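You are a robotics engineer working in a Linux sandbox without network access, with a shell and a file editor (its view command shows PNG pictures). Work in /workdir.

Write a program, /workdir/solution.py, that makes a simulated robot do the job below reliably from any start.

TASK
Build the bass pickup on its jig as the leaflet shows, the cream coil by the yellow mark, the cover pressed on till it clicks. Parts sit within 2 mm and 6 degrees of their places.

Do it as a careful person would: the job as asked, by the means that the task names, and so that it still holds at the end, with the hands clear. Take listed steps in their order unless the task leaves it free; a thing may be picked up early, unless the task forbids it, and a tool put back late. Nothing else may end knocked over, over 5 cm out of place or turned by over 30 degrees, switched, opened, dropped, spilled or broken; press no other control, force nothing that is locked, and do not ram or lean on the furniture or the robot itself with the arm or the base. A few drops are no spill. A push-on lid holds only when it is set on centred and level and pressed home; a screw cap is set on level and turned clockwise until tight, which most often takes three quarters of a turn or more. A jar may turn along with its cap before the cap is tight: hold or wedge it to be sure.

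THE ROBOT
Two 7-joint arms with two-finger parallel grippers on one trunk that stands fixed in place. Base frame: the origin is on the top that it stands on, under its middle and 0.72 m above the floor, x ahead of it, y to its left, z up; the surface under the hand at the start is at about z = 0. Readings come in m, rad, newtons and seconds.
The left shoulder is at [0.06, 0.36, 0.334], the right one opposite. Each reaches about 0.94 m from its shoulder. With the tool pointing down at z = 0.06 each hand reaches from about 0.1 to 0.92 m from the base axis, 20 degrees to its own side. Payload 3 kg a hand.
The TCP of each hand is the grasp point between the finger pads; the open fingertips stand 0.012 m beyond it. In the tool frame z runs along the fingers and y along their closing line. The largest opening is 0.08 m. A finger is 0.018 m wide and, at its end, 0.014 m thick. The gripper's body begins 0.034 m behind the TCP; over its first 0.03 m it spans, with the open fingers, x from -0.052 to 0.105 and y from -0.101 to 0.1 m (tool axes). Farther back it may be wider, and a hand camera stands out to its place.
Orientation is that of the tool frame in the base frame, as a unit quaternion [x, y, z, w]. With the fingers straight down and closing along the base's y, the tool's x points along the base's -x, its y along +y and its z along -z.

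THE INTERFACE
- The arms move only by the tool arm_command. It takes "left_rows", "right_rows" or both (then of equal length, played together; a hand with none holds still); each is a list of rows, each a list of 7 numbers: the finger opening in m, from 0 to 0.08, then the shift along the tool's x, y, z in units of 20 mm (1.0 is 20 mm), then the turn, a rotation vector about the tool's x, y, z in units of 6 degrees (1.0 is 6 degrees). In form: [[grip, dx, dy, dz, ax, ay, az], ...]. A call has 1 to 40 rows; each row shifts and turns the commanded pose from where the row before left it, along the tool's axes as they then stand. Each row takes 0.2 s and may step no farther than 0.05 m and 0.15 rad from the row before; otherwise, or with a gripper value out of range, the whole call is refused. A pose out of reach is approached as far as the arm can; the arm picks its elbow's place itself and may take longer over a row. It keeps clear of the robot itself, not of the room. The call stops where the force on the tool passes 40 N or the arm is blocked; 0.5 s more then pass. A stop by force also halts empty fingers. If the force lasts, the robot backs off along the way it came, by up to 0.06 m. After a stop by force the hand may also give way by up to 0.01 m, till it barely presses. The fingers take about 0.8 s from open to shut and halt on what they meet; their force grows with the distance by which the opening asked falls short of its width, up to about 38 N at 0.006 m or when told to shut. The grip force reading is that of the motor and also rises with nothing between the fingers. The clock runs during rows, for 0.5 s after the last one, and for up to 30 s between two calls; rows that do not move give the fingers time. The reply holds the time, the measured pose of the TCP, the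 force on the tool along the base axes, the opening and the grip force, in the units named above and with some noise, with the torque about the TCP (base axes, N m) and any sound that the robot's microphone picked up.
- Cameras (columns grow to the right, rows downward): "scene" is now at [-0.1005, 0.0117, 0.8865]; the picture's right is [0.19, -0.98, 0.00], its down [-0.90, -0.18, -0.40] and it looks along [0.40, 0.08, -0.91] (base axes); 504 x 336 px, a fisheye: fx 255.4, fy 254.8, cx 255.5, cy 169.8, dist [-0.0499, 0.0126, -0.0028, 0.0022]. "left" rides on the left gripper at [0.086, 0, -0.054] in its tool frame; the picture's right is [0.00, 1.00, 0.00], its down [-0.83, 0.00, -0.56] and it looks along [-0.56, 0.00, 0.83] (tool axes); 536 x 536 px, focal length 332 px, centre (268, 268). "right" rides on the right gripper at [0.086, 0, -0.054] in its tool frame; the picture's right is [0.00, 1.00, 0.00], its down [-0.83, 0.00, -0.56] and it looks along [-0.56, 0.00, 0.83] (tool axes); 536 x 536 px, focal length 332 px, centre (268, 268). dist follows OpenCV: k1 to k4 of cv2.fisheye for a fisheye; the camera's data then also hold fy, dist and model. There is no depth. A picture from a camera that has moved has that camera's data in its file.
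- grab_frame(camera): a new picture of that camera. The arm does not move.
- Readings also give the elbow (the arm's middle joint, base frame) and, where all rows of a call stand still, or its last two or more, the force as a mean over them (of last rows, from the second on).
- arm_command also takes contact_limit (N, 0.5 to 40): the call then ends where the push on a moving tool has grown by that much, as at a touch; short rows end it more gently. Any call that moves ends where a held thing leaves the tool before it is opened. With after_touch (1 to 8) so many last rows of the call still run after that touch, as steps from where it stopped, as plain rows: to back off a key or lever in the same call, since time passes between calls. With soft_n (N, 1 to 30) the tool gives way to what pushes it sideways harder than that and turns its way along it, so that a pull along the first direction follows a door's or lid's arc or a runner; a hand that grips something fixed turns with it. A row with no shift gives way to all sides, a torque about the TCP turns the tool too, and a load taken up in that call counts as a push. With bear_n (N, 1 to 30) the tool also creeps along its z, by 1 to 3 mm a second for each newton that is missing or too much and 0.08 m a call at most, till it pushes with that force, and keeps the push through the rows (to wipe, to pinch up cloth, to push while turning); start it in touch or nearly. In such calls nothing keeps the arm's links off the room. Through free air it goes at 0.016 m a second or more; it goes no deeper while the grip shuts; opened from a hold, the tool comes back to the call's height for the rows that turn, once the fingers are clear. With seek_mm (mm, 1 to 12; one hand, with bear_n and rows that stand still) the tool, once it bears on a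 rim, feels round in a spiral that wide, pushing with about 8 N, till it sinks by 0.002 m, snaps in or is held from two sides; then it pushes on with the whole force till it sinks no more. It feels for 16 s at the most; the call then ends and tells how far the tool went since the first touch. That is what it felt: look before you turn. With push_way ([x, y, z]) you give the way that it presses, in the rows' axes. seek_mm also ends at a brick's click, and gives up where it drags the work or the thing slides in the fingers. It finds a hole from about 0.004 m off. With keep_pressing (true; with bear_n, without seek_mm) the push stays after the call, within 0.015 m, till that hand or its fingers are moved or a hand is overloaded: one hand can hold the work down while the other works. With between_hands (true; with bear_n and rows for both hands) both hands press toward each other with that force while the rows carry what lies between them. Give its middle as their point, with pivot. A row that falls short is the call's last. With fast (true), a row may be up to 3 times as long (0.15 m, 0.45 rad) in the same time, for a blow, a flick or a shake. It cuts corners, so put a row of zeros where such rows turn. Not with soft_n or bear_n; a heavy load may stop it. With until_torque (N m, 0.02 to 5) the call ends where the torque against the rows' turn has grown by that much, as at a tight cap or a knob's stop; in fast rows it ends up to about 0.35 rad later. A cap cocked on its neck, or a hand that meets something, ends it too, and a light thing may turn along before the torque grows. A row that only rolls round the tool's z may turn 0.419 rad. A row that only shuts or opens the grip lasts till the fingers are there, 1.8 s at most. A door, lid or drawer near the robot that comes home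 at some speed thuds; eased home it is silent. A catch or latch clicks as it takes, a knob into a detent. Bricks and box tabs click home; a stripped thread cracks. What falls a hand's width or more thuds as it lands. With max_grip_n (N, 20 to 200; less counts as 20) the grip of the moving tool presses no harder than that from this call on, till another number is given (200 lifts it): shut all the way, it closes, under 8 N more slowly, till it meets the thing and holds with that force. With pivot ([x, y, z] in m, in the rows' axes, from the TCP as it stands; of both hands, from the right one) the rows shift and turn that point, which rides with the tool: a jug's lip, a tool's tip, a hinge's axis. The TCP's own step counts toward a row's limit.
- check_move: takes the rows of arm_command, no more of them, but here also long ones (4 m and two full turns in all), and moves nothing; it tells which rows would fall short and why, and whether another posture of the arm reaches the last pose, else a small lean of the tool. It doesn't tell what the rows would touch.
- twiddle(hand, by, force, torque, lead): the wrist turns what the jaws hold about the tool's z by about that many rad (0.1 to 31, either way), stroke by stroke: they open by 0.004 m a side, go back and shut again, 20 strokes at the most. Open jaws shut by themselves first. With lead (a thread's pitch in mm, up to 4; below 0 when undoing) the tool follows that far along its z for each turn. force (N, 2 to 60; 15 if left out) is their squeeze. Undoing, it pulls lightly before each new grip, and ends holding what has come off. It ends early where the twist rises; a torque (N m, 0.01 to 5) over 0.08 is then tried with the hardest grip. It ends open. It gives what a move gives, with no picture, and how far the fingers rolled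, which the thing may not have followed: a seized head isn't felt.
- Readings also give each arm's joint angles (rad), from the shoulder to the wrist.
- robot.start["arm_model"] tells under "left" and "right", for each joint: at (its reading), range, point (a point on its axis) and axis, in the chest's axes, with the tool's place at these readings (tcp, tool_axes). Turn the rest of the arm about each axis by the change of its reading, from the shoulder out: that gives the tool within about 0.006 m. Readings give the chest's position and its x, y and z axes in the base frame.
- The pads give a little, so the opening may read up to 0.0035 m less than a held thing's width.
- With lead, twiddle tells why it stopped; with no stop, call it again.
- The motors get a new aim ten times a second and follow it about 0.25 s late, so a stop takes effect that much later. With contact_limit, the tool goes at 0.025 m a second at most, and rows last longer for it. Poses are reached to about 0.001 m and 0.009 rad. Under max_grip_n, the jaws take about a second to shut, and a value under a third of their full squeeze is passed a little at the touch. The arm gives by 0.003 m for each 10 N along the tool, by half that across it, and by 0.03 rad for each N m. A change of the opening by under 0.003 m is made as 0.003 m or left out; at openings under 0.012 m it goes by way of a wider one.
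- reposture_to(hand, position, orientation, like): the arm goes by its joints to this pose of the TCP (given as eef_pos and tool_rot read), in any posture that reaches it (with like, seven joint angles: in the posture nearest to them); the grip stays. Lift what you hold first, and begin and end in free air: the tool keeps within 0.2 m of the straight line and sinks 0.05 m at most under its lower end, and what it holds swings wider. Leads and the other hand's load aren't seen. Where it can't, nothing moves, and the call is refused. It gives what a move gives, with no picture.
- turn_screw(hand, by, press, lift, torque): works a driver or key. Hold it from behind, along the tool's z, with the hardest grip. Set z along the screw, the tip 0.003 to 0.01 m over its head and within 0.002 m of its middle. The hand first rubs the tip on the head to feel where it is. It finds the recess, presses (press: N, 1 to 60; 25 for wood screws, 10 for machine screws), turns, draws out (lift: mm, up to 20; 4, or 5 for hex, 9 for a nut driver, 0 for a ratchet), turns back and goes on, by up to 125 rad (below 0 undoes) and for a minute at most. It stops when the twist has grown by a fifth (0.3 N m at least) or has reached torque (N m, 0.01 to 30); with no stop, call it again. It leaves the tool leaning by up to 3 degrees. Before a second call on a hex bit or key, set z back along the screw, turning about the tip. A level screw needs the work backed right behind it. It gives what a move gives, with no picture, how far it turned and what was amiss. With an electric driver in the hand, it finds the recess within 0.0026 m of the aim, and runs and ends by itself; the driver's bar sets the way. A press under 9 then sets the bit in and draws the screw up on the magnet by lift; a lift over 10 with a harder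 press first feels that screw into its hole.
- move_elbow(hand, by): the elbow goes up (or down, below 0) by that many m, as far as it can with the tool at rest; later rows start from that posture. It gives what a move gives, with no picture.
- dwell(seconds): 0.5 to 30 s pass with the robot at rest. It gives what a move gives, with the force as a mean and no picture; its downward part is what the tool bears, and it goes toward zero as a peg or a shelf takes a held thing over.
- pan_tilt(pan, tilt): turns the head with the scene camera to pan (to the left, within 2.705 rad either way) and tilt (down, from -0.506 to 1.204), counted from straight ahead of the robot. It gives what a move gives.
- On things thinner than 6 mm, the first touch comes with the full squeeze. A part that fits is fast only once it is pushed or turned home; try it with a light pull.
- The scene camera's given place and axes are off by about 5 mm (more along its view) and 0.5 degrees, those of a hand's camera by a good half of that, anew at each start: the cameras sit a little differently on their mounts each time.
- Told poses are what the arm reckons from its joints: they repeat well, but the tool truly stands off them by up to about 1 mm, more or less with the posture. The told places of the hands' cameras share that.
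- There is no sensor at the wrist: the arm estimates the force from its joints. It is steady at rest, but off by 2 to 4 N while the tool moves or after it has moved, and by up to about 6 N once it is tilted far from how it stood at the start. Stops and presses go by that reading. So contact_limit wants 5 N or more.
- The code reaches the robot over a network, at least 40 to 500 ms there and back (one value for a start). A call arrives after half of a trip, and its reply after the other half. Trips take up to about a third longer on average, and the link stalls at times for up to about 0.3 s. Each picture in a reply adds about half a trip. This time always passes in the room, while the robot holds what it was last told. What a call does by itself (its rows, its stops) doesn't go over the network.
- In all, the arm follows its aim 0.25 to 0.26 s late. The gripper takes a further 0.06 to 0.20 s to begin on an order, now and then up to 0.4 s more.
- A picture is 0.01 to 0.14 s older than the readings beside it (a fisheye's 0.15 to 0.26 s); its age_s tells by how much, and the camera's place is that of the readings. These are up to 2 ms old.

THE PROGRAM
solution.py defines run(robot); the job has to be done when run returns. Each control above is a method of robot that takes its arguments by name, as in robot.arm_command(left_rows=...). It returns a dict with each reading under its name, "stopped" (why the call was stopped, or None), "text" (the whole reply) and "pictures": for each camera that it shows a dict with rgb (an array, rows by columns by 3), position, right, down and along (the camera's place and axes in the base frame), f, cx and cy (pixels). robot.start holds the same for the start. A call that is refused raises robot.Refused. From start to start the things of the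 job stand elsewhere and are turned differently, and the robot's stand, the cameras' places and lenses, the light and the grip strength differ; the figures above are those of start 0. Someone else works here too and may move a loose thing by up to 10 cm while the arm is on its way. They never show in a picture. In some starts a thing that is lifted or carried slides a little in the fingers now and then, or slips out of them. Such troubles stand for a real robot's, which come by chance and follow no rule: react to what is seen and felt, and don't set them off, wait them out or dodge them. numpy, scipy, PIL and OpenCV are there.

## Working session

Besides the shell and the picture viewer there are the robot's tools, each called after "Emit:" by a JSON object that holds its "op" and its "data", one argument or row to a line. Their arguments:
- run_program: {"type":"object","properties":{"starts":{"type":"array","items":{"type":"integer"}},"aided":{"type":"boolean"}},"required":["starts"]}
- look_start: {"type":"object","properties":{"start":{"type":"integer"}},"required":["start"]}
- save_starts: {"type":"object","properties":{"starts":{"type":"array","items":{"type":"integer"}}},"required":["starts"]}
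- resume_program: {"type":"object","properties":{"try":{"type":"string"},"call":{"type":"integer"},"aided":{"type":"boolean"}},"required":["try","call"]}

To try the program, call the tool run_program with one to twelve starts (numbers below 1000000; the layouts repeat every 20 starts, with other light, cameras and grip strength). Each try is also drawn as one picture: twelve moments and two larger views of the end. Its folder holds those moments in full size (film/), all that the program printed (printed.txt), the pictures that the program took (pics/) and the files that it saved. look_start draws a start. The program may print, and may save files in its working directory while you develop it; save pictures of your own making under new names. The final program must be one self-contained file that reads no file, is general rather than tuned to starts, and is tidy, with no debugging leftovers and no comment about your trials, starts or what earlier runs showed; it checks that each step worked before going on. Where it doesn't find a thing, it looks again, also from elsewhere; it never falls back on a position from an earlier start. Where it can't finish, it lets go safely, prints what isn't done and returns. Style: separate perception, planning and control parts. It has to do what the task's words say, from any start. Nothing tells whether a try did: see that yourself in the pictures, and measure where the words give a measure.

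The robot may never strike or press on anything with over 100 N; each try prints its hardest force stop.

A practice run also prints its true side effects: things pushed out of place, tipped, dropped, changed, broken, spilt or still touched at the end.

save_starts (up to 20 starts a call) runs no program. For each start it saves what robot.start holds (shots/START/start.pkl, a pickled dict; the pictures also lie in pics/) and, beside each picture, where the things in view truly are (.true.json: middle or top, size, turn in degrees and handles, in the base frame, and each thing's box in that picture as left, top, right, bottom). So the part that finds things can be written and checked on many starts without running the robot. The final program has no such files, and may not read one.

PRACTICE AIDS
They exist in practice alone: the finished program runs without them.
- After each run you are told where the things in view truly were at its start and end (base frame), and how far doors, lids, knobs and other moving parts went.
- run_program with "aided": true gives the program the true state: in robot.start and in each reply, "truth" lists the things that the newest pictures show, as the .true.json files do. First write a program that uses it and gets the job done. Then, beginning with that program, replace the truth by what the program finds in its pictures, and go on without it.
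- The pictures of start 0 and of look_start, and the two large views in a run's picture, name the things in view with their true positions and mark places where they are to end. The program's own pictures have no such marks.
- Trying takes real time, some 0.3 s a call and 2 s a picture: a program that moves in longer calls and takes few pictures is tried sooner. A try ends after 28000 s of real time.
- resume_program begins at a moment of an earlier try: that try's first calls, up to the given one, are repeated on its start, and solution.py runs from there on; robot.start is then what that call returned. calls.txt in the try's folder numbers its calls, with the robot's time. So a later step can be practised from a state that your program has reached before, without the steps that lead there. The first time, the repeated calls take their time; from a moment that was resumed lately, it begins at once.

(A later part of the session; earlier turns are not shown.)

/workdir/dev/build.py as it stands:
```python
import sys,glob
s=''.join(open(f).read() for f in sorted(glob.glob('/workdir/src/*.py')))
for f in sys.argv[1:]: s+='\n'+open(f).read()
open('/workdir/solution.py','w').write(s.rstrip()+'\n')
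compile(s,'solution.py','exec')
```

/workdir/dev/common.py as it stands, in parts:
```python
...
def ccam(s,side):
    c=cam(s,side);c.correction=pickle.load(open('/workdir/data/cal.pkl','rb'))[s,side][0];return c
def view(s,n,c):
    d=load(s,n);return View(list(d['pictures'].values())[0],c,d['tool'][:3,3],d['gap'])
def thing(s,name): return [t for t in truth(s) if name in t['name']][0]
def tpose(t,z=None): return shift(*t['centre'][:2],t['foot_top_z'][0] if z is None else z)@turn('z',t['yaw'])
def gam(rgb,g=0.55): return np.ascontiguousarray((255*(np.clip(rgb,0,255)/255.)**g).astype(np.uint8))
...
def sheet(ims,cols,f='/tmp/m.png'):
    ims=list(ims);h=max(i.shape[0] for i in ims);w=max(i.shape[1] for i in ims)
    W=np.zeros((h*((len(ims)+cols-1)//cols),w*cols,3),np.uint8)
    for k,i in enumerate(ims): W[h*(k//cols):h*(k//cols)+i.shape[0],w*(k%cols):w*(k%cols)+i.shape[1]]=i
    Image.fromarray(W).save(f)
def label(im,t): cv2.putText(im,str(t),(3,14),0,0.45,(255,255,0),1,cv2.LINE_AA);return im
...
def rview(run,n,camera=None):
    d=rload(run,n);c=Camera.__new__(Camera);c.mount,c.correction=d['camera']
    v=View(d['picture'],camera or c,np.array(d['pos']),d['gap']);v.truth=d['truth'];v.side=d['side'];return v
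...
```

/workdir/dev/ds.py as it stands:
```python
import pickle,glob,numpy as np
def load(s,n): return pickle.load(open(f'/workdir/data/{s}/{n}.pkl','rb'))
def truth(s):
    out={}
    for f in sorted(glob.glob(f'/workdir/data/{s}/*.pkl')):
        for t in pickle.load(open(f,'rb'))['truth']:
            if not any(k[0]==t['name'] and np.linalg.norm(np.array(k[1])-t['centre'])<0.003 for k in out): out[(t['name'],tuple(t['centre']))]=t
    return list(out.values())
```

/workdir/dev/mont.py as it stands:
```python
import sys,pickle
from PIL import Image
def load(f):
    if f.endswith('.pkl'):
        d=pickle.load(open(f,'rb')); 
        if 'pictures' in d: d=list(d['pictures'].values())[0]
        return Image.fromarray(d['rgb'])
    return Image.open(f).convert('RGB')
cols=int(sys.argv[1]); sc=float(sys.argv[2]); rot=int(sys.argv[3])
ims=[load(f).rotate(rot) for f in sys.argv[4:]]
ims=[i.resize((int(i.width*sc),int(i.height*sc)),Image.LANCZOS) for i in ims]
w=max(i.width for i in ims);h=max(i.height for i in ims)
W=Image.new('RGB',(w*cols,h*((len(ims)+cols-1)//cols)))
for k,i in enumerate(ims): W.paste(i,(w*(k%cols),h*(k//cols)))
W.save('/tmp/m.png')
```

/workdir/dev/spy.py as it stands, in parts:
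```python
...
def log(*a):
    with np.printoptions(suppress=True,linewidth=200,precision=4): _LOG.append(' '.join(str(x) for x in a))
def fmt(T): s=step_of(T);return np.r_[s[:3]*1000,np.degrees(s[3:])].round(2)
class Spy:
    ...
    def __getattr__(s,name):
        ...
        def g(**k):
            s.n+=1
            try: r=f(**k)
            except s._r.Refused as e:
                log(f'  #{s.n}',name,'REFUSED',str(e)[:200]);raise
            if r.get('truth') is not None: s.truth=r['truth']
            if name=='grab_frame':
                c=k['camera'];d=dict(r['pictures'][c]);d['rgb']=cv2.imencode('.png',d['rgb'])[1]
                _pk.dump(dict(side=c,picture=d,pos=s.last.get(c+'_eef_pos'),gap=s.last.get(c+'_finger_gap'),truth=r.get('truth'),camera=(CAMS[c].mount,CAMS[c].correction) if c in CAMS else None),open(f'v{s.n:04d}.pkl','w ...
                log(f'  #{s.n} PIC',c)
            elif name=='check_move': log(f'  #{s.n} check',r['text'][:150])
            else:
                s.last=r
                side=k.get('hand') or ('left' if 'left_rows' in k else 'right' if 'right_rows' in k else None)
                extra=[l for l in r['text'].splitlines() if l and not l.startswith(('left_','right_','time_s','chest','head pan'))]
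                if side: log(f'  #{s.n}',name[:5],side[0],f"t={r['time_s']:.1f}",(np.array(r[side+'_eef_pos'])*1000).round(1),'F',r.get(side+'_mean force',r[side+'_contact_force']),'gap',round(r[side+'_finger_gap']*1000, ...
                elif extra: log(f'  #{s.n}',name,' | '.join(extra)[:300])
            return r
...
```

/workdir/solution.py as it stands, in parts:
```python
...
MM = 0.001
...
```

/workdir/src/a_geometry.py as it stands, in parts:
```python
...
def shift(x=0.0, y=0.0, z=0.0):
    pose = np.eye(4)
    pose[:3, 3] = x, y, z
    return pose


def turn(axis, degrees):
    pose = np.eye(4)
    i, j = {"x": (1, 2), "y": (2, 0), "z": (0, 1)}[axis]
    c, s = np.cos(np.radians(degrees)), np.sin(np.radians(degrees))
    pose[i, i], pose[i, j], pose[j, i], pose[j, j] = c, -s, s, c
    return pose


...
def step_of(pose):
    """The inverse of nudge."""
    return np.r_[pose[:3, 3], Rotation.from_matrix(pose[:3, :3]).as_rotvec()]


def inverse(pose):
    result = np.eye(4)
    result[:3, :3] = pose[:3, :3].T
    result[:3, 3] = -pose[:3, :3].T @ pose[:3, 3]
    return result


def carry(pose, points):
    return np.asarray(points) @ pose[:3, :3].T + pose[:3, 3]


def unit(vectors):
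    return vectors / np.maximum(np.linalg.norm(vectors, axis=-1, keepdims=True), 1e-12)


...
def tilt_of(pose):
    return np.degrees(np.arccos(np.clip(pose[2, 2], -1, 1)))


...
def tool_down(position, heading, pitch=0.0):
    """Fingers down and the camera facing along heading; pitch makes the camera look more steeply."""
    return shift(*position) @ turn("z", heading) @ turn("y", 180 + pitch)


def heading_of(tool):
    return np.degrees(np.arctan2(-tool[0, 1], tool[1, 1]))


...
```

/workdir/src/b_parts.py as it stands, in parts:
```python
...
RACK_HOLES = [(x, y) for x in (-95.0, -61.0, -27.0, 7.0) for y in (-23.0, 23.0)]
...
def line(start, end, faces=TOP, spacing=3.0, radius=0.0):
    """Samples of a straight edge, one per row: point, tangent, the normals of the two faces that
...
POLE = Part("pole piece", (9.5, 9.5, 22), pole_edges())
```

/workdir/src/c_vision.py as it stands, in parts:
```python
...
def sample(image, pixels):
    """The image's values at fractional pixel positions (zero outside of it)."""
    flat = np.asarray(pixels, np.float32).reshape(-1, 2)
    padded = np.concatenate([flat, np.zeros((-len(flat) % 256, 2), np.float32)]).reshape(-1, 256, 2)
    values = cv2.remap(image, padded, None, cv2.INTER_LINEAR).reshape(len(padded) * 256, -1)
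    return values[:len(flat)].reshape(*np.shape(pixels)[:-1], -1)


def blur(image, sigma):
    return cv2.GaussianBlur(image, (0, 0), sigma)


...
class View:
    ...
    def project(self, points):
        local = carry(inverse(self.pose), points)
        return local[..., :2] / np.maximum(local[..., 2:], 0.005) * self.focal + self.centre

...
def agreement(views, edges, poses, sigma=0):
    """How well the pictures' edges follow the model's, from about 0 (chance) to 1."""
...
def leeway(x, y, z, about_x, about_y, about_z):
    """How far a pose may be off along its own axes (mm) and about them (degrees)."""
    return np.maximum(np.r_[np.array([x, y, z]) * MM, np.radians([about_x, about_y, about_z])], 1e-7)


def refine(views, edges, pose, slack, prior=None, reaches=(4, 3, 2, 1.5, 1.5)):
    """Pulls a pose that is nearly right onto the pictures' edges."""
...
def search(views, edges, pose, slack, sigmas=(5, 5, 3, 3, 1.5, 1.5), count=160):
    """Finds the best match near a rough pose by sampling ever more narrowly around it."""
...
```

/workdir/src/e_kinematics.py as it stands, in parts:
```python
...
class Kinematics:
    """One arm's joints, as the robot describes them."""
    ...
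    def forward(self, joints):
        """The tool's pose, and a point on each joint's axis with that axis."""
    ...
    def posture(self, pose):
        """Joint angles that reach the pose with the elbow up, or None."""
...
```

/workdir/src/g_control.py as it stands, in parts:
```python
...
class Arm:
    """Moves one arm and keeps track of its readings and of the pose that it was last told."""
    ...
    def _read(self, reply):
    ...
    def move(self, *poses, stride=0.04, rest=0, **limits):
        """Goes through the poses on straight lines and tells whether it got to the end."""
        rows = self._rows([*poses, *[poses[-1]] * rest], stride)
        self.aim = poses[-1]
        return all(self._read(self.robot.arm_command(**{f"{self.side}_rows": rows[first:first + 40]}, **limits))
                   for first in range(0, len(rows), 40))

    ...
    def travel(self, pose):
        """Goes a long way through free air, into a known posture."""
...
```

```bash
cd /workdir/dev && cat > t11.py <<'E'
from common import *
WL=float(sys.argv[2]) if len(sys.argv)>2 else .6
def tint(rgb):
    l=np.log(rgb+10);r,g,b=np.moveaxis(l,-1,0)
    return np.stack([l.mean(-1),3*(r-g),r+g-2*b],-1)
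def metal(v,ref):
    L,a,b=np.moveaxis(tint(blur(v.rgb,0.9))-ref,-1,0)
    return np.dstack([WL*L-np.minimum(np.hypot(a-.38,b-.48)/.5,1.2),np.clip(b-.8*a-.4,0,1.2)]).astype(np.float32)
def lay(view,image,corner,shape,height,cell):
    to_camera = (inverse(view.pose) @ shift(*corner, height))[:3, [0, 1, 3]] * [cell, cell, 1]
    lens = np.array([[view.focal, 0, view.centre[0]], [0, view.focal, view.centre[1]], [0, 0, 1]])
    laid = cv2.warpPerspective(np.dstack([image, view.free * view.steep]), lens @ to_camera, shape[::-1], flags=cv2.INTER_LINEAR | cv2.WARP_INVERSE_MAP)
    return laid[...,:-1],(cv2.erode(laid[..., -1], np.ones((5, 5), np.uint8)) > 0.99).astype(np.float32)
def focus(V,corner,shape,h):
    tot=0;cov=0
    for v in V:
        im,seen=lay(v,v.tint,corner,shape,h,MM)
        w=(seen*np.clip(2*cv2.blur(seen,(25,25))-1,0.02,1))[...,None]
        tot=tot+w*im;cov=cov+w
    return tot/(cov+1e-3),np.clip(cov[...,0]/1.5,0,1)
def kern(f):
    y,x=np.mgrid[-17:18,-17:18];return f(x,y).astype(np.uint8)
def contrast(im,inner,outer):
    mean=lambda k:cv2.filter2D(im,-1,(k/k.sum()).astype(np.float32))
    return (1-A1)*mean(inner)+A1*cv2.erode(im,inner)-(1-A2)*mean(outer)-A2*cv2.dilate(im,outer)
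A1=float(sys.argv[3]);A2=float(sys.argv[4])
out=[];ims=[];G=[];B=[];C=[]
for s in range(20):
    J=np.array(thing(s,'jig')['centre'][:2]);c=ccam(s,'left')
    V=[view(s,n,c) for n in sys.argv[1].split(',')]
    pts=carry(tpose(thing(s,'jig')),np.array([(x,y,20) for x in range(-60,61,20) for y in(-25,0,30)])*MM)
    ref=np.mean([np.median(tint(sample(v.rgb,v.project(pts))),0) for v in [view(s,f'jl{i}',c) for i in range(4)]],0)
    for v in V: v.tint=metal(v,ref)
    corner=J+[-.2,-.42];shape=(345,340)
    T=[t for t in truth(s) if 'pole piece' in t['name']]
    t0=time.time();R=[]
    X=np.stack([*np.meshgrid(np.arange(shape[1]),np.arange(shape[0])),np.zeros(shape)],-1)*MM+[*corner,0]
    l=np.abs(carry(inverse(tpose(thing(s,'cover'))),X));mask=~((l[...,0]<.051)&(l[...,1]<.030))
    l=carry(inverse(tpose(thing(s,'pole board'))),X)*1000
    db=np.maximum(np.abs(l[...,0])-120,np.abs(l[...,1])-62.5);dr=np.maximum(np.abs(l[...,0]+43.5)-67.5,np.abs(l[...,1])-37)
    dh=np.min([np.hypot(l[...,0]-x,l[...,1]-y) for x,y in RACK_HOLES],0)
    mask&=np.hypot(X[...,0]-.06,X[...,1]+.36)>.11
    ok={-.006:dh<3,0:db>1,.008:(db<3)&((dr>1)|(dh<3)),.016:dr<3}
    def peaks(sc,z,st):
        b=sc.max(-1)*mask*ok[lv]*cv
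        for p in map(tuple,np.argwhere((b==ndimage.maximum_filter(b,7))&(b>0.02))): R.append((b[p],X[p]+[0,0,z],st,sc[p].argmax()))
    for lv in(0,.008,.016):
        im,cv=focus(V,corner,shape,lv+.022)
        peaks(contrast(blur(im,1.0),kern(lambda x,y:np.hypot(x,y)<3.2),kern(lambda x,y:abs(np.hypot(x,y)-6.8)<.5)),lv+.011,True)
        im,cv=focus(V,corner,shape,lv+.007);im=blur(im,1.0);best=np.zeros((*shape,2))
        for yaw in np.radians(range(0,180,12)):
            box=lambda x,y,a,b:np.maximum(abs(x*np.cos(yaw)+y*np.sin(yaw))-a,abs(y*np.cos(yaw)-x*np.sin(yaw))-b)
            best=np.maximum(best,contrast(im,kern(lambda x,y:box(x,y,9,1.6)<0),kern(lambda x,y:abs(box(x,y,14,6.3))<.5)))
        peaks(best,lv+.005,False)
    R.sort(key=lambda r:-r[0]);good=[];A=[]
    for r in R:
        if not any(np.linalg.norm(o[1][:2]-r[1][:2])<.012 for o in A): A.append(r)
    R=A
    for t in T:
        m=[r for r in R if np.linalg.norm(r[1]-t['centre'])<0.004 and r[2]==(t['tilt']<45) and r[3]==(t['name'][0]=='g')]
        good.append(('L' if t['tilt']>45 else '')+(f'{m[0][0]:.2f}' if m else 'MISS'));G.append(m[0][0] if m else 0)
        if m: C.append((m[0][1]-t['centre'])*1000)
    bad=[r for r in R if min(np.linalg.norm(r[1]-t['centre'])+(r[2]!=(t['tilt']<45)) for t in T)>0.004][:2];B.append(bad[0][0])
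    for r in bad:
        g=np.arange(-22,22,1/3)*MM
        Y=np.stack([*np.meshgrid(g,g),np.zeros((len(g),len(g)))],-1)+r[1]+[0,0,.011 if r[2] else .002]
        w=[sample(v.free*v.steep,v.project(Y)) for v in V]
        ims.append(label(gam(sum(sample(v.rgb,v.project(Y))*k for v,k in zip(V,w))/(sum(w)+1e-3),.7),f"{s}{'S' if r[2] else 'L'}{r[0]:.2f} z{r[1][2]*1000:.0f} {'sg'[r[3]]}"))
    if len(sys.argv)>5: print(s,' '.join(good),'| bad',' '.join(f"{'S' if r[2] else 'L'}{r[0]:.2f}" for r in bad),round(time.time()-t0,1))
print(sys.argv[1:],np.sort(G)[:8],np.sort(B)[-8:],np.std(C,0))
sheet(ims,10)
E
(python t11.py p0,p1,p3,p4,p5 1.0 .3 .7 & python t11.py p0,p1,p3,p4,p5 .6 .5 1; wait);python t11.py p0,p1,p3,p4,p5 .6 .3 .7 v
```

```text
['p0,p1,p3,p4,p5', '1.0', '.3', '.7'] [0. 0. 0. 0. 0. 0. 0. 0.] [0.23 0.26 0.43 0.44 0.45 0.49 0.49 0.52] [0.86 0.82 0.  ]
['p0,p1,p3,p4,p5', '.6', '.5', '1'] [0. 0. 0. 0. 0. 0. 0. 0.] [0.06 0.1  0.15 0.31 0.32 0.32 0.32 0.38] [0.87 0.83 0.  ]
0 0.61 0.32 0.60 L0.97 0.47 0.68 0.57 0.65 | bad L0.09 L0.08 1.1
1 L0.88 0.46 0.89 0.52 0.63 0.64 0.51 0.59 | bad L0.15 L0.13 1.1
2 0.24 0.47 0.61 0.56 0.63 0.69 L0.66 0.54 | bad L0.20 L0.08 1.1
3 0.35 0.68 0.94 0.63 0.66 0.73 0.63 0.69 | bad L0.15 L0.11 1.1
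4 0.57 0.45 0.74 0.62 MISS 0.65 0.71 0.64 | bad L0.49 S0.08 1.1
5 0.56 0.48 0.75 0.76 L0.27 0.53 0.67 0.77 | bad L0.14 L0.13 1.1
6 0.54 0.64 0.85 0.92 0.51 0.69 0.54 0.72 | bad L0.11 L0.11 1.1
7 L0.65 0.64 0.60 0.98 0.63 0.69 0.75 0.66 | bad L0.15 L0.13 1.2
8 0.67 0.58 0.62 0.68 0.43 0.41 0.73 0.78 | bad L0.17 L0.10 1.2
9 0.75 L0.95 0.85 0.71 0.51 0.67 0.66 0.60 | bad L0.11 L0.11 1.1
10 0.49 0.62 0.90 0.71 0.59 0.41 0.68 0.71 | bad L0.14 L0.12 1.1
11 0.50 0.77 0.69 0.41 0.62 0.69 0.63 0.49 | bad L0.11 L0.09 1.1
12 0.74 0.69 1.00 0.67 0.71 0.47 0.71 0.64 | bad L0.15 L0.10 1.1
13 0.51 0.61 0.85 0.64 0.61 MISS 0.49 0.56 | bad L0.52 L0.11 1.1
14 L0.63 0.40 0.54 0.69 L0.40 0.74 L0.47 0.61 | bad L0.14 L0.13 1.1
15 0.40 0.35 0.39 0.58 0.31 0.64 0.52 MISS | bad L0.18 L0.17 1.2
16 0.39 0.41 L0.87 0.63 0.50 MISS 0.63 0.65 | bad L0.44 L0.14 1.2
17 0.48 0.53 0.51 MISS 0.33 0.71 L0.51 L0.62 | bad L0.43 L0.15 1.2
18 0.31 0.45 0.46 0.52 0.47 MISS 0.73 0.69 | bad L0.49 L0.08 1.2
19 0.60 0.63 0.79 0.54 MISS 0.69 MISS 0.59 | bad L0.45 L0.41 1.1
['p0,p1,p3,p4,p5', '.6', '.3', '.7', 'v'] [0. 0. 0. 0. 0. 0. 0. 0.] [0.18 0.2  0.43 0.44 0.45 0.49 0.49 0.52] [0.84 0.82 0.  ]
```

```bash
cd /workdir/dev && python - <<'E'
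s=open('t11.py').read()
s=s.replace("def contrast(im,inner,outer):","def contrast(im,inner,outer,A2):")
s=s.replace("-6.8)<.5)),lv+.011,True)","-6.8)<.5),A2),lv+.011,True)").replace("6.3))<.5)))","6.3))<.5),.8))")
s=s.replace("best=np.zeros((*shape,2))","best=np.zeros((*shape,2));by=np.zeros(shape)")
s=s.replace("            best=np.maximum(best,contrast(","            old=best.max(-1);best=np.maximum(best,contrast(").replace("        peaks(best,lv+.005,False)","            by[best.max(-1)>old]=np.degrees(yaw)\n        peaks(best,lv+.005,False)")
s=s.replace("(b>0.02))): R.append((b[p],X[p]+[0,0,z],st,sc[p].argmax()))","""(b>0.07))):
            c=shift(*X[p]+[0,0,z])@(np.eye(4) if st else turn('z',by[p])@turn('y',90))
            q=refine(V,POLE.edges,c,leeway(1,1,.2,0,0,0) if st else leeway(.2,1,1,6,0,0),reaches=(2,1.5))
            R.append((b[p]+agreement(V,POLE.edges,q),q[:3,3],st,sc[p].argmax()))""").replace("B.append(bad[0][0])","B.append(bad[0][0] if bad else 0)")
open('t11.py','w').write(s)
E
(python t11.py p0,p3,p5 .6 .3 .4 & python t11.py p0,p1,p3,p4,p5 .6 .3 .2; wait);python t11.py p0,p1,p3,p4,p5 .6 .3 .45
```

```text
['p0,p3,p5', '.6', '.3', '.4'] [0.   0.   0.   0.29 0.64 0.67 0.68 0.69] [0.23 0.23 0.23 0.24 0.28 0.36 0.4  0.51] [0.69 0.72 0.02]
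['p0,p1,p3,p4,p5', '.6', '.3', '.2'] [0.56 0.64 0.65 0.66 0.67 0.72 0.74 0.76] [0.2  0.21 0.22 0.23 0.23 0.23 0.27 0.35] [0.71 0.7  0.02]
['p0,p1,p3,p4,p5', '.6', '.3', '.45'] [0.56 0.6  0.62 0.64 0.67 0.69 0.69 0.72] [0.15 0.15 0.15 0.16 0.18 0.18 0.21 0.23] [0.72 0.72 0.02]
```

```bash
cd /workdir && cat > dev/t14.py <<'E'
from common import *
from scipy.optimize import least_squares
st=pickle.load(open('/workdir/shots/0/start.pkl','rb'))
for side,sg in(('right',-1),('left',1)):
    k=Kinematics(st,side)
    print(k.low,k.high)
    for q in([0.44,0.0,-1.55,2.45,0,0.69,0],[0.44,-0.25,-1.55,2.45,0,0.69,0]):
        P,pts,ax=k.forward(np.array(q));print(side,P[:3,3],heading_of(P),tilt_of(P),pts[3],ax[1])
E
cd dev; python t14.py; cd ..; python dev/mont.py 4 0.8 0 shots/{1,2,3,5,7,8,9,11,13,14,16,18}/pics/*scene.png
```

```text
[-2.86 -1.73 -2.86  0.1  -2.86 -0.58 -3.65] [2.86 1.73 2.86 3.04 2.86 3.12 2.08]
right [ 0.27 -0.79  0.2 ] -63.574918221177626 179.89875009083593 [ 0.1  -0.43  0.65] [-0.43  0.9   0.  ]
right [ 0.3  -0.78  0.21] -63.53650492844491 165.673241891059 [ 0.03 -0.47  0.64] [-0.43  0.9   0.  ]
[-2.86 -1.73 -2.86  0.1  -2.86 -0.58 -3.65] [2.86 1.73 2.86 3.04 2.86 3.12 2.08]
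left [0.27 0.79 0.2 ] 63.61730003443976 179.91211672465943 [0.1  0.43 0.65] [0.43 0.9  0.  ]
left [0.3  0.78 0.21] 63.578984605483484 165.67373511420644 [0.03 0.47 0.64] [0.43 0.9  0.  ]
```

View /tmp/m.png

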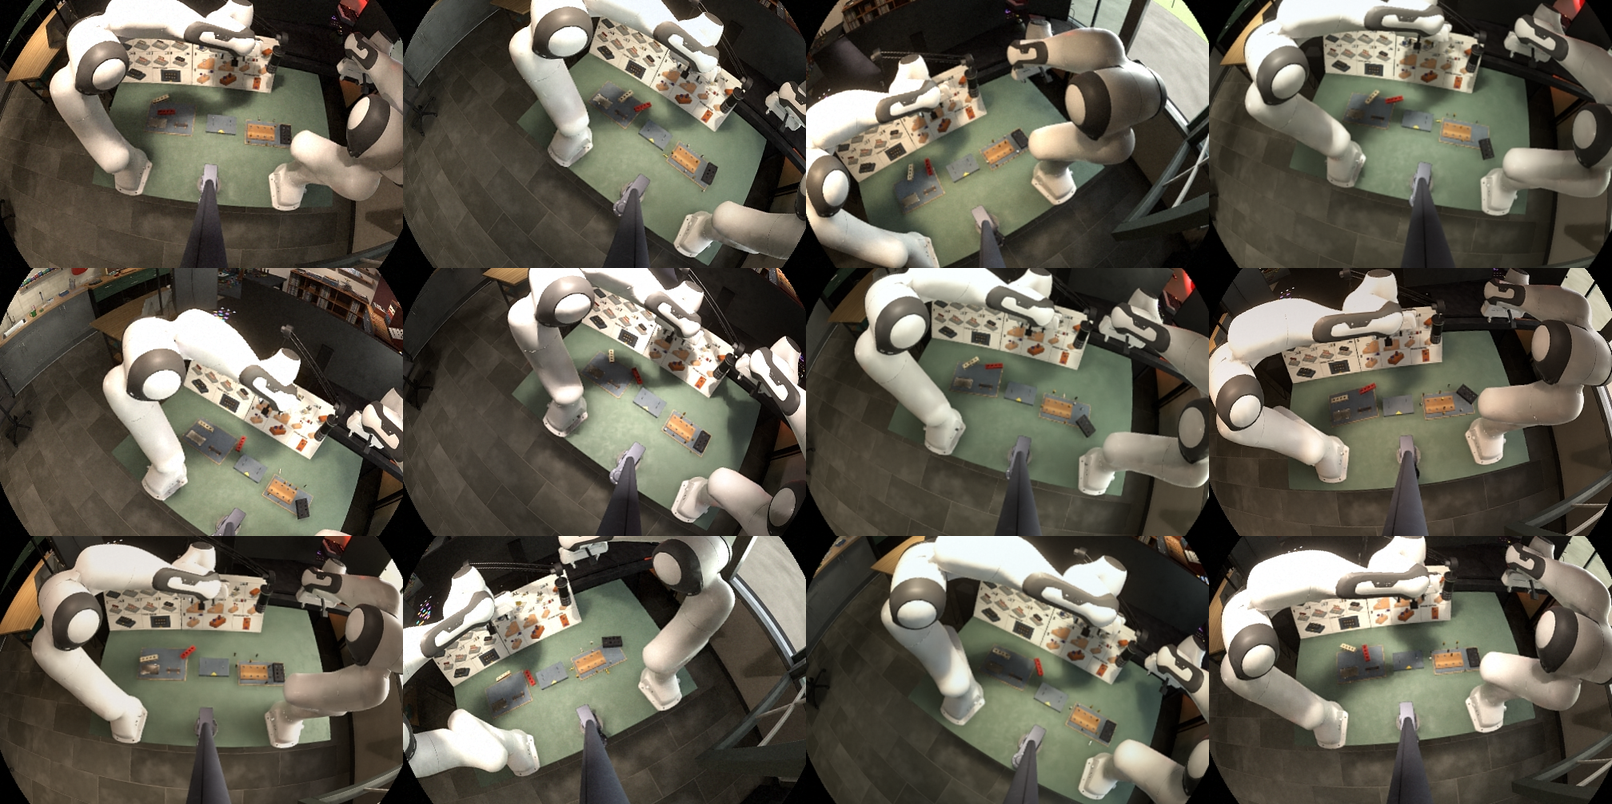

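```bash
cd /workdir && python - <<'E'
s=open('dev/spy.py').read()
s=s.replace("('left_','right_','time_s','chest','head pan')","('left_','right_','time_s','chest','head pan','left joints','right joints','stopped')").replace("('q',r[side+'_joint angles']) if name[:5]=='repos' else '',r['stopped'] or ''","'q',np.round(r[side+'_joint angles'],2).tolist(),(r['stopped'] or '')[:90]")
open('dev/spy.py','w').write(s)
E
cat > dev/proto2.py <<'E'
@spied
def run(robot):
    import re
    L=Arm(robot,'left');R=Arm(robot,'right')
    def park(A):
        q=np.array([0.44,-0.2,-1.45,2.5,0,0.4,0]);p=A.kinematics.forward(q)[0]
        A.aim=p;A._read(robot.reposture_to(hand=A.side,position=p[:3,3].tolist(),like=q.tolist(),orientation=Rotation.from_matrix(p[:3,:3]).as_quat().tolist()))
    R.move(shift(0,-0.10,0)@R.aim);park(R)
    L.move(shift(-0.08,0.06,0)@L.aim)
    rng=np.random.default_rng(0);data=[]
    for A,B,sg in((L,R,-1),(R,L,1)):
        if A is R:
            L.travel(tool_down([0.30,0.10,0.2],-45,0));park(L)
            R.travel(tool_down([0.385,-0.36,0.12],0,0));R.travel(tool_down([0.27,-0.10,0.12],50,0))
        home=tool_down([0.29,0.0,0.12],sg*90)
        A.travel(home)
        for x,y,h in[(.25,.2,150),(.25,.2,30),(.35,.25,10),(.3,.1,170)]:
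            A.move(tool_down([x,sg*y,0.10],sg*h));log(robot.last[A.side+'_elbow'])
            A.move(home);log(robot.last[A.side+'_elbow'])
        try: A._read(robot.move_elbow(hand=A.side,by=0.2));log(robot.last[A.side+'_elbow'],fmt(inverse(home)@A.pose))
        except robot.Refused: pass
        A.move(home,rest=2);log(fmt(inverse(home)@A.pose))
        A.travel(tool_down([0.31,sg*.15,0.11],sg*90))
        base=np.array([.06,sg*.36])
        for i in range(150):
            b=np.radians(-sg*rng.uniform(-15,85));z=rng.uniform(.015,.14);h=sg*rng.uniform(0,180)
            tilt=np.eye(4) if i%2 else turn('x',rng.uniform(-15,15))@turn('y',rng.uniform(-25,25))
            P=[tool_down([*(base+r*np.array([np.cos(b),np.sin(b)])),z],h)@tilt for r in np.arange(.27,.09,-.006)]
            rows=[];a=A.aim
            for p in P:
                s=step_of(inverse(a)@p);rows.append([0.03,*(s[:3]/.02).tolist(),*(np.degrees(s[3:])/6).tolist()]);a=p
            data.append((A.side,P,robot._r.check_move(**{A.side+'_rows':rows})['text']))
    _pk.dump(data,open('keep.pkl','wb'))
E
python dev/build.py dev/spy.py dev/proto2.py
```

```text
(no output)
```

Emit:
{"op": "run_program", "data": {
  "starts": [12],
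  "aided": true
}}

```text
start 12: the program ran to its end; ended at 86 s after 331 calls; force stops 0; side effects: none; picture: runs/011_start12/film.png
truly, at the start (base frame, m): pickup base plate middle [0.268, 0.265, 0.02], turned -92.0 degrees; ferrite bar middle [0.264, 0.15, 0.019], turned -92.0 degrees; cream coil middle [0.38, 0.245, 0.015], turned 40.0 degrees; red coil middle [0.372, 0.141, 0.015], turned 99.0 degrees; pickup cover middle [0.266, -0.37, 0.019], turned -45.0 degrees; boom microphone middle [0.48, -0.22, 0.287], turned 90.0 degrees; pedal leaflet middle [0.604, -0.07, 0.133], turned -90.0 degrees; pickup jig middle [0.29, -0.03, 0.027], turned -90.0 degrees; coil board middle [0.306, 0.209, 0.008], turned -92.0 degrees; pole board middle [0.268, -0.265, 0.008], turned -91.0 degrees; pickup leaflet middle [0.604, 0.355, 0.133], turned -90.0 degrees
truly, at the end (base frame, m): pickup base plate middle [0.268, 0.265, 0.02], turned -92.0 degrees; ferrite bar middle [0.264, 0.15, 0.019], turned -92.0 degrees; cream coil middle [0.38, 0.245, 0.015], turned 40.0 degrees; red coil middle [0.372, 0.141, 0.015], turned 99.0 degrees; pickup cover middle [0.266, -0.37, 0.019], turned -45.0 degrees; coil board middle [0.306, 0.209, 0.008], turned -92.0 degrees; pickup jig middle [0.29, -0.03, 0.027], turned -90.0 degrees; pickup leaflet middle [0.604, 0.355, 0.133], turned -90.0 degrees; pedal leaflet middle [0.604, -0.07, 0.133], turned -90.0 degrees; pole board middle [0.268, -0.265, 0.008], turned -91.0 degrees
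```

```bash
cd /workdir && sed -e 's/F \[[^]]*\] gap [0-9. ]*//' runs/011_start12/log.txt | cut -c1-200; python -c "
import pickle
d=pickle.load(open('runs/011_start12/keep.pkl','rb'))
for x in d[:4]: print(x[2][:400])"
```

```text
  #1 arm_c r t=1.2 [ 484.7 -546.8  288.3] q [-0.31, -0.2, -0.11, 2.41, -0.02, 0.93, -0.4]  
  #2 repos r t=4.1 [ 354.1 -785.1  226.9] q [0.43, -0.19, -1.44, 2.5, 0.04, 0.4, -0.03]  
  #3 arm_c l t=5.3 [404.9  67.6 265.3] q [0.62, -0.2, 0.09, 2.48, 0.02, 0.86, 0.69]  
  #4 repos l t=7.8 [289.8  -0.6 119.9] q [0.97, 0.08, 0.03, 2.64, -0.01, 0.42, -0.56]  
  #5 arm_c l t=9.9 [ 250.  -200.4   99.7] q [1.04, 0.49, 0.2, 2.06, -0.17, 0.62, -1.26]  
[0.1568, 0.1618, 0.5751]
  #6 arm_c l t=12.1 [290.    0.6 119.9] q [0.96, 0.07, 0.04, 2.64, 0.0, 0.42, -0.57]  
[0.1178, 0.272, 0.6428]
  #7 arm_c l t=14.3 [ 249.4 -200.2   99.6] q [1.31, 0.48, -0.07, 2.06, 0.05, 0.6, 0.7]  
[0.121, 0.1501, 0.5769]
  #8 arm_c l t=16.5 [290.1   0.5 120.1] q [0.94, 0.07, 0.06, 2.64, -0.0, 0.42, -0.57]  
[0.118, 0.2722, 0.643]
  #9 arm_c l t=19.1 [ 350.1 -249.9   99.3] q [1.25, 0.69, -0.14, 1.7, 0.13, 0.77, 0.88]  
[0.1528, 0.1129, 0.5259]
  #10 arm_c l t=21.8 [289.9   0.  120.2] q [0.96, 0.07, 0.04, 2.64, -0.0, 0.43, -0.57]  
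[0.118, 0.2721, 0.6431]
  #11 arm_c l t=24.6 [299.8 -99.8 100.2] q [0.86, 0.33, 0.21, 2.33, -0.14, 0.49, -1.78]  
[0.163, 0.2132, 0.6071]
  #12 arm_c l t=27.3 [289.8   0.2 120.1] q [0.94, 0.07, 0.06, 2.65, -0.0, 0.42, -0.56]  
[0.1181, 0.272, 0.643]
  #13 move_ l t=28.2 [289.8   0.1 119.9] {'by': 0.2} q [0.94, 0.08, 0.06, 2.64, -0.0, 0.42, -0.57]  left hand out of reach, approached as far as the arm can: row 1
[0.1181, 0.272, 0.643] [ 0.1  -0.2   0.1   0.08 -0.24  0.  ]
  #14 arm_c l t=29.4 [289.7   0.  119.8] q [0.95, 0.08, 0.05, 2.64, -0.02, 0.43, -0.55]  
[ 0.   -0.3   0.2  -0.16  0.16  0.  ]
  #15 repos l t=30.9 [ 310.2 -150.3  109.6] q [1.08, 0.4, 0.04, 2.15, -0.03, 0.58, -0.43]  
  #16 repos l t=43.4 [299.8 100.4 200.4] q [0.81, -0.37, 0.02, 2.84, 0.01, 0.66, 0.04]  
  #17 repos l t=46.5 [353.7 785.3 226.8] q [0.44, -0.19, -1.45, 2.5, 0.03, 0.41, -0.03]  
  #18 repos r t=49.6 [ 384.8 -360.4  119.8] q [0.02, -0.17, -0.03, 2.96, -0.01, 0.35, 0.01]  
  #19 repos r t=51.8 [ 269.7 -100.   119.8] q [0.88, -0.15, 0.02, 2.94, 0.01, 0.35, 0.01]  
  #20 repos r t=53.4 [289.5   0.  119.7] q [0.95, 0.08, 0.05, 2.64, -0.01, 0.43, -0.56]  
  #21 arm_c r t=55.5 [249.8 200.3  99.4] q [1.03, 0.49, 0.21, 2.05, -0.18, 0.62, -1.25]  
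[0.1581, -0.162, 0.575]
  #22 arm_c r t=57.7 [289.9   0.1 120.7] q [0.94, 0.07, 0.06, 2.64, -0.01, 0.43, -0.56]  
[0.1181, -0.272, 0.6431]
  #23 arm_c r t=59.9 [250.  200.7  99.5] q [1.3, 0.48, -0.06, 2.06, 0.05, 0.6, 0.68]  
[0.122, -0.1499, 0.5761]
  #24 arm_c r t=62.1 [289.9  -0.  120.3] q [0.94, 0.07, 0.06, 2.65, -0.0, 0.42, -0.57]  
[0.118, -0.2719, 0.643]
  #25 arm_c r t=64.7 [349.8 250.3  99.8] q [1.26, 0.69, -0.15, 1.69, 0.14, 0.78, 0.88]  
[0.1531, -0.113, 0.5263]
  #26 arm_c r t=67.2 [290.3   0.  120.3] q [0.93, 0.07, 0.07, 2.64, -0.0, 0.42, -0.57]  
[0.118, -0.2718, 0.6431]
  #27 arm_c r t=70.0 [300.3 100.2 100.8] q [0.87, 0.33, 0.21, 2.33, -0.14, 0.5, -1.78]  
[0.1619, -0.2129, 0.607]
  #28 arm_c r t=72.8 [289.7   0.2 119.9] q [0.95, 0.08, 0.06, 2.64, -0.0, 0.42, -0.56]  
[0.1178, -0.2721, 0.6431]
  #29 move_ r t=73.7 [289.7   0.  120.2] {'by': 0.2} q [0.95, 0.07, 0.06, 2.64, -0.0, 0.42, -0.57]  right hand out of reach, approached as far as the arm can: row 1
[0.1178, -0.2721, 0.6431] [-0.    0.3  -0.2  -0.16 -0.16  0.16]
  #30 arm_c r t=74.9 [289.6   0.1 120.2] q [0.95, 0.07, 0.05, 2.64, -0.02, 0.42, -0.55]  
[-0.1   0.4  -0.2   0.24  0.08  0.16]
  #31 repos r t=76.5 [310.  149.7 109.5] q [1.08, 0.4, 0.03, 2.16, -0.02, 0.58, -0.44]  
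cpu 1.079987533 calls 31
left hand would fall short: row 17, 18, 19, 20, 21, 22, 23, 24, 25, 26, 27, 28, 29, 30, 31 (row 17: the arm would meet the robot's body; short by 0.004 m and 0.0 rad; no clear posture reaches the last pose from here)
left hand would fall short: row 20, 21, 22, 23, 24, 25, 26, 27, 28, 29, 30, 31 (row 20: the arm would meet the other arm; short by 0.005 m and 0.0 rad; no clear posture reaches the last pose from here)
left hand would fall short: row 14, 15, 16, 17, 18, 19, 20, 21, 22, 23, 24, 25, 26, 27, 28, 29, 30, 31 (row 14: the arm would meet the other arm; short by 0.008 m and 0.0 rad; no clear posture reaches the last pose from here)
left hand would fall short: row 1, 2, 3, 7, 18, 19, 20, 21, 22, 23, 24, 25, 26, 27, 28, 29, 30, 31 (row 1: the arm is stretched; short by 0.012 m and 0.035 rad; no clear posture reaches the last pose from here)
```

```bash
cd /workdir/dev && cat > t15.py <<'E'
from common import *
import re,collections
from scipy.optimize import least_squares
d=pickle.load(open('../runs/011_start12/keep.pkl','rb'))
B=[];why=collections.Counter()
for side,P,t in d:
    m=re.search(r'\(row (\d+): ([^;]*); short by ([\d.]+) m',t)
    if not m: why['none']+=1;continue
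    n=int(m[1]);why[m[2],n==1]+=1
    if n==1 or 'meet' not in m[2]: continue
    base=np.array([.06,-.36 if side=='left' else .36,0])
    p=P[n-1].copy();p[:3,3]-=base;p[:2,3]+=unit(p[:2,3])*min(float(m[3]),.009)
    B.append((side,p,m[2]))
print(why)
pts=np.array([(x,y,z) for x,y,z in [(0,100,-40),(0,-100,-40),(20,95,-80),(20,-95,-80),(-20,95,-80),(-20,-95,-80),(105,21,-55),(105,-21,-55),(-52,20,-47),(-52,-20,-47)]])*MM
rows=[]
for side,p,w in B:
    q=carry(p,pts);r=np.hypot(q[:,0],q[:,1]);i=r.argmin()
    wr=carry(p,[0,0,-.21])
    rows.append((side[0],w[-8:],i,r[i]*1000,q[i,2]*1000,abs(np.degrees(np.arctan2(q[i,1],q[i,0]))),np.hypot(*wr[:2])*1000,wr[2]*1000))
import matplotlib;matplotlib.use('Agg');import matplotlib.pyplot as plt
f,a=plt.subplots(1,3,figsize=(16,6))
for r in rows:
    c='r' if r[2]<6 else 'b' if r[2]<8 else 'g';m='o' if r[0]=='l' else 'x'
    a[0].plot(r[3],r[4],c+m);a[1].plot(r[3],r[5],c+m);a[2].plot(r[6],r[7],('k' if r[3]>115 else 'c')+m)
plt.tight_layout();plt.savefig('/tmp/m.png',dpi=80)
E
python t15.py 2>&1 | tail -3
```

```text
    import matplotlib;matplotlib.use('Agg');import matplotlib.pyplot as plt
    ^^^^^^^^^^^^^^^^^
ModuleNotFoundError: No module named 'matplotlib'
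```

```bash
cd /workdir/dev && python - <<'E'
s=open('t15.py').read()
s=s[:s.index('import matplotlib')]+'''
im=np.full((520,1560,3),255,np.uint8)
def put(k,x,y,c,m): cv2.drawMarker(im,(int(k*520+(x-60)*3),int(510-y)),c,m,7,1)
for k in range(3):
    for x in range(60,230,20): cv2.line(im,(k*520+(x-60)*3,0),(k*520+(x-60)*3,520),(220,220,220));cv2.putText(im,str(x),(k*520+(x-60)*3,12),0,.35,(0,0,0))
for y in range(0,520,100): cv2.line(im,(0,510-y),(1560,510-y),(220,220,220))
for r in rows:
    c=(255,0,0) if r[2]<6 else (0,0,255) if r[2]<8 else (0,150,0);m=cv2.MARKER_SQUARE if r[0]=='l' else cv2.MARKER_TILTED_CROSS
    put(0,r[3],r[4]*2,c,m);put(1,r[3],r[5]*4,c,m);put(2,r[6],(r[7]-200)*2,(0,0,0) if r[3]>120 else (0,200,200),m)
sheet([im],1)
'''
open('t15.py','w').write(s)
E
python t15.py
```

```text
Counter({("the arm would meet the robot's body", False): 200, ('the arm would meet the other arm', False): 72, ('the arm is stretched', True): 27, ("the arm would meet the robot's body", True): 1})
```

View /tmp/m.png

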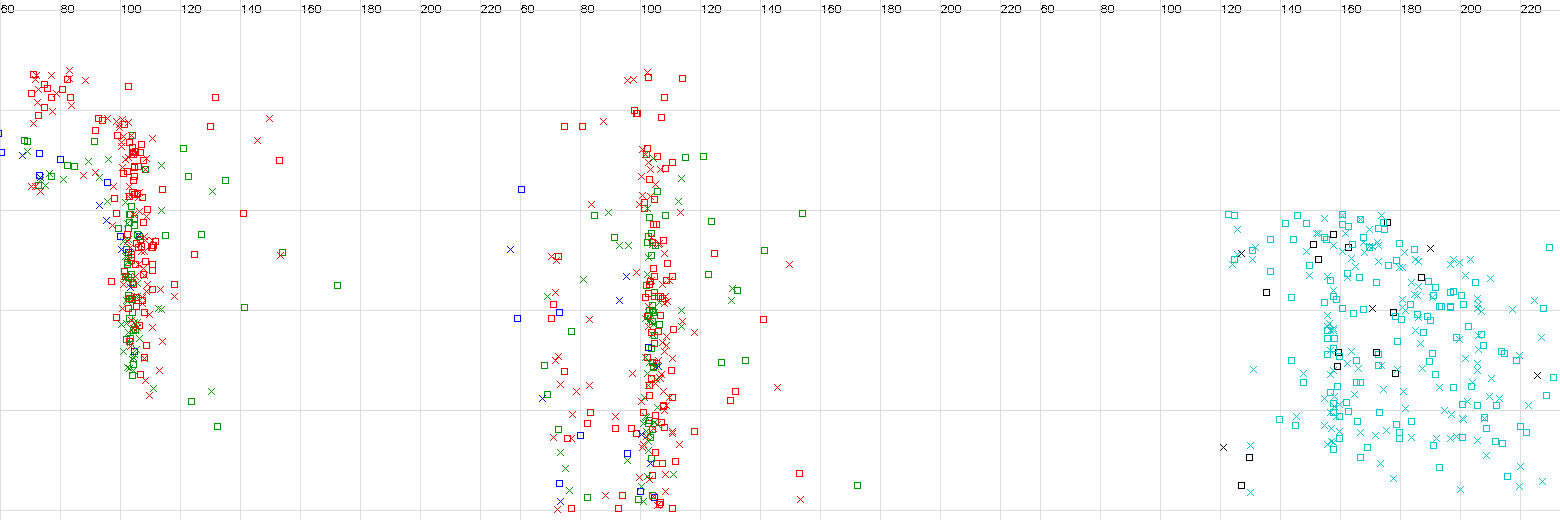

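```bash
cd /workdir/dev && cat > t16.py <<'E'
from common import *
st=pickle.load(open('/workdir/shots/0/start.pkl','rb'))
KR,KL=Kinematics(st,'right'),Kinematics(st,'left')
out=[]
for x,y,z,h,th in itertools.product((.27,.30),(-.04,0,.04),(.11,.14),(65,78,90),(35,45,55)):
    R=tool_down([x,y,z],h,-th)@shift(z=-.05);L=tool_down([x,y,z],h-180,th-90)@shift(z=-.03)
    qr,ql=KR.posture(R),KL.posture(L)
    if qr is None or ql is None: continue
    P,pts,_=KR.forward(qr);arm=np.vstack([np.linspace(pts[3],pts[5],8),np.linspace(pts[5],pts[6],3),carry(P,[[0,0,-.1],[0,0,-.16],[0,0,-.22]])])
    d=min(np.hypot(np.hypot(arm[:,0]-mx,arm[:,1]-my),np.maximum(.225-arm[:,2],0)).min() for mx,my in[(.43,-.17),(.48,-.12)])
    out.append((x,y,z,h,th,round(d,3),qr.round(1).tolist(),ql.round(1).tolist()))
print(len(out))
for o in sorted(out,key=lambda o:max(o[6][3],o[7][3])+.3*max(abs(o[6][2]),abs(o[7][2]))-3*min(o[5],.16))[:12]: print(o)
v=[(n,rview('010_start12',n)) for n in (148,151,176,179,204,207,229,232,257,260,281,284,305,308)]
for n,w in v:
    t=min([t for t in w.truth if 'pole piece' in t['name']],key=lambda t:np.linalg.norm(t['centre'][:2]-w.tool[:2,3]))
    r=[]
    for d in ([0,0],[.012,0],[0,.012],[-.012,0],[0,-.012]):
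        P=shift(*t['centre'])@shift(*d);q=refine([w],POLE.edges,P,leeway(1.5,1.5,.2,0,0,0),reaches=(6,4,3,2,1.5));r.append(agreement([w],POLE.edges,q))
    print(n,t['name'][:4],np.array(r))
E
python t16.py
```

```text
85
(0.3, 0, 0.11, 65, 35, np.float64(0.19), [0.7, -0.0, 0.3, 2.6, 2.6, 0.1, -2.6], [0.6, 0.1, 0.1, 2.6, 1.5, 0.9, -2.7])
(0.3, 0, 0.11, 78, 35, np.float64(0.163), [1.1, -0.1, -0.0, 2.7, 2.1, 0.2, -2.3], [0.6, 0.1, 0.1, 2.7, 1.8, 0.8, -2.7])
(0.3, 0, 0.14, 65, 35, np.float64(0.19), [0.9, -0.1, 0.2, 2.7, 2.3, 0.0, -2.3], [0.6, 0.0, 0.0, 2.7, 1.5, 0.9, -2.6])
(0.3, 0, 0.14, 78, 35, np.float64(0.163), [1.4, -0.2, -0.3, 2.7, 1.9, 0.1, -2.1], [0.7, -0.0, 0.0, 2.7, 1.8, 0.8, -2.6])
(0.3, 0.04, 0.14, 78, 45, np.float64(0.171), [1.0, -0.1, 0.0, 2.7, 2.3, 0.3, -2.5], [0.8, -0.2, -0.0, 2.8, 1.6, 0.7, -2.4])
(0.3, 0.04, 0.14, 78, 55, np.float64(0.171), [0.9, -0.1, 0.0, 2.8, 2.5, 0.5, -2.8], [0.9, -0.2, -0.0, 2.8, 1.4, 0.5, -2.2])
(0.3, 0, 0.14, 65, 45, np.float64(0.19), [0.7, -0.2, 0.4, 2.7, 2.7, 0.3, -2.7], [0.7, -0.0, 0.0, 2.7, 1.4, 0.8, -2.4])
(0.27, 0, 0.11, 78, 45, np.float64(0.192), [1.1, -0.1, -0.1, 2.8, 2.5, 0.4, -2.7], [0.8, -0.0, 0.1, 2.8, 1.8, 0.6, -2.6])
(0.27, 0, 0.11, 90, 35, np.float64(0.161), [1.1, -0.1, -0.0, 2.8, 1.8, 0.3, -2.3], [0.8, -0.0, 0.1, 2.8, 2.2, 0.7, -2.8])
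(0.27, 0, 0.11, 90, 45, np.float64(0.161), [0.9, -0.1, 0.0, 2.8, 2.1, 0.5, -2.6], [0.9, -0.0, 0.1, 2.8, 2.1, 0.5, -2.6])
(0.27, 0, 0.14, 90, 45, np.float64(0.161), [1.1, -0.2, -0.1, 2.8, 1.9, 0.4, -2.4], [1.0, -0.1, -0.0, 2.8, 2.0, 0.4, -2.5])
(0.27, 0.04, 0.11, 78, 45, np.float64(0.201), [1.0, -0.0, 0.1, 2.7, 2.5, 0.3, -2.8], [0.8, -0.1, -0.0, 2.8, 1.7, 0.6, -2.6])
148 silv [0.59 0.   0.19 0.05 0.05]
151 silv [0.56 0.01 0.24 0.08 0.11]
176 silv [ 0.49 -0.05  0.14 -0.12  0.07]
179 silv [ 0.38 -0.01  0.15 -0.05  0.11]
204 silv [ 0.32 -0.03  0.12 -0.1   0.14]
207 silv [ 0.27 -0.04  0.01 -0.18  0.02]
229 silv [0.48 0.14 0.08 0.06 0.06]
232 silv [ 0.4   0.14  0.15 -0.04  0.09]
257 gold [ 0.63 -0.08  0.1  -0.02  0.06]
260 gold [ 0.64 -0.05  0.12  0.    0.11]
281 gold [0.7  0.13 0.31 0.04 0.15]
284 gold [0.69 0.1  0.18 0.01 0.17]
305 gold [ 0.39  0.13 -0.05  0.13 -0.1 ]
308 gold [ 0.41  0.12 -0.01  0.05  0.08]
```

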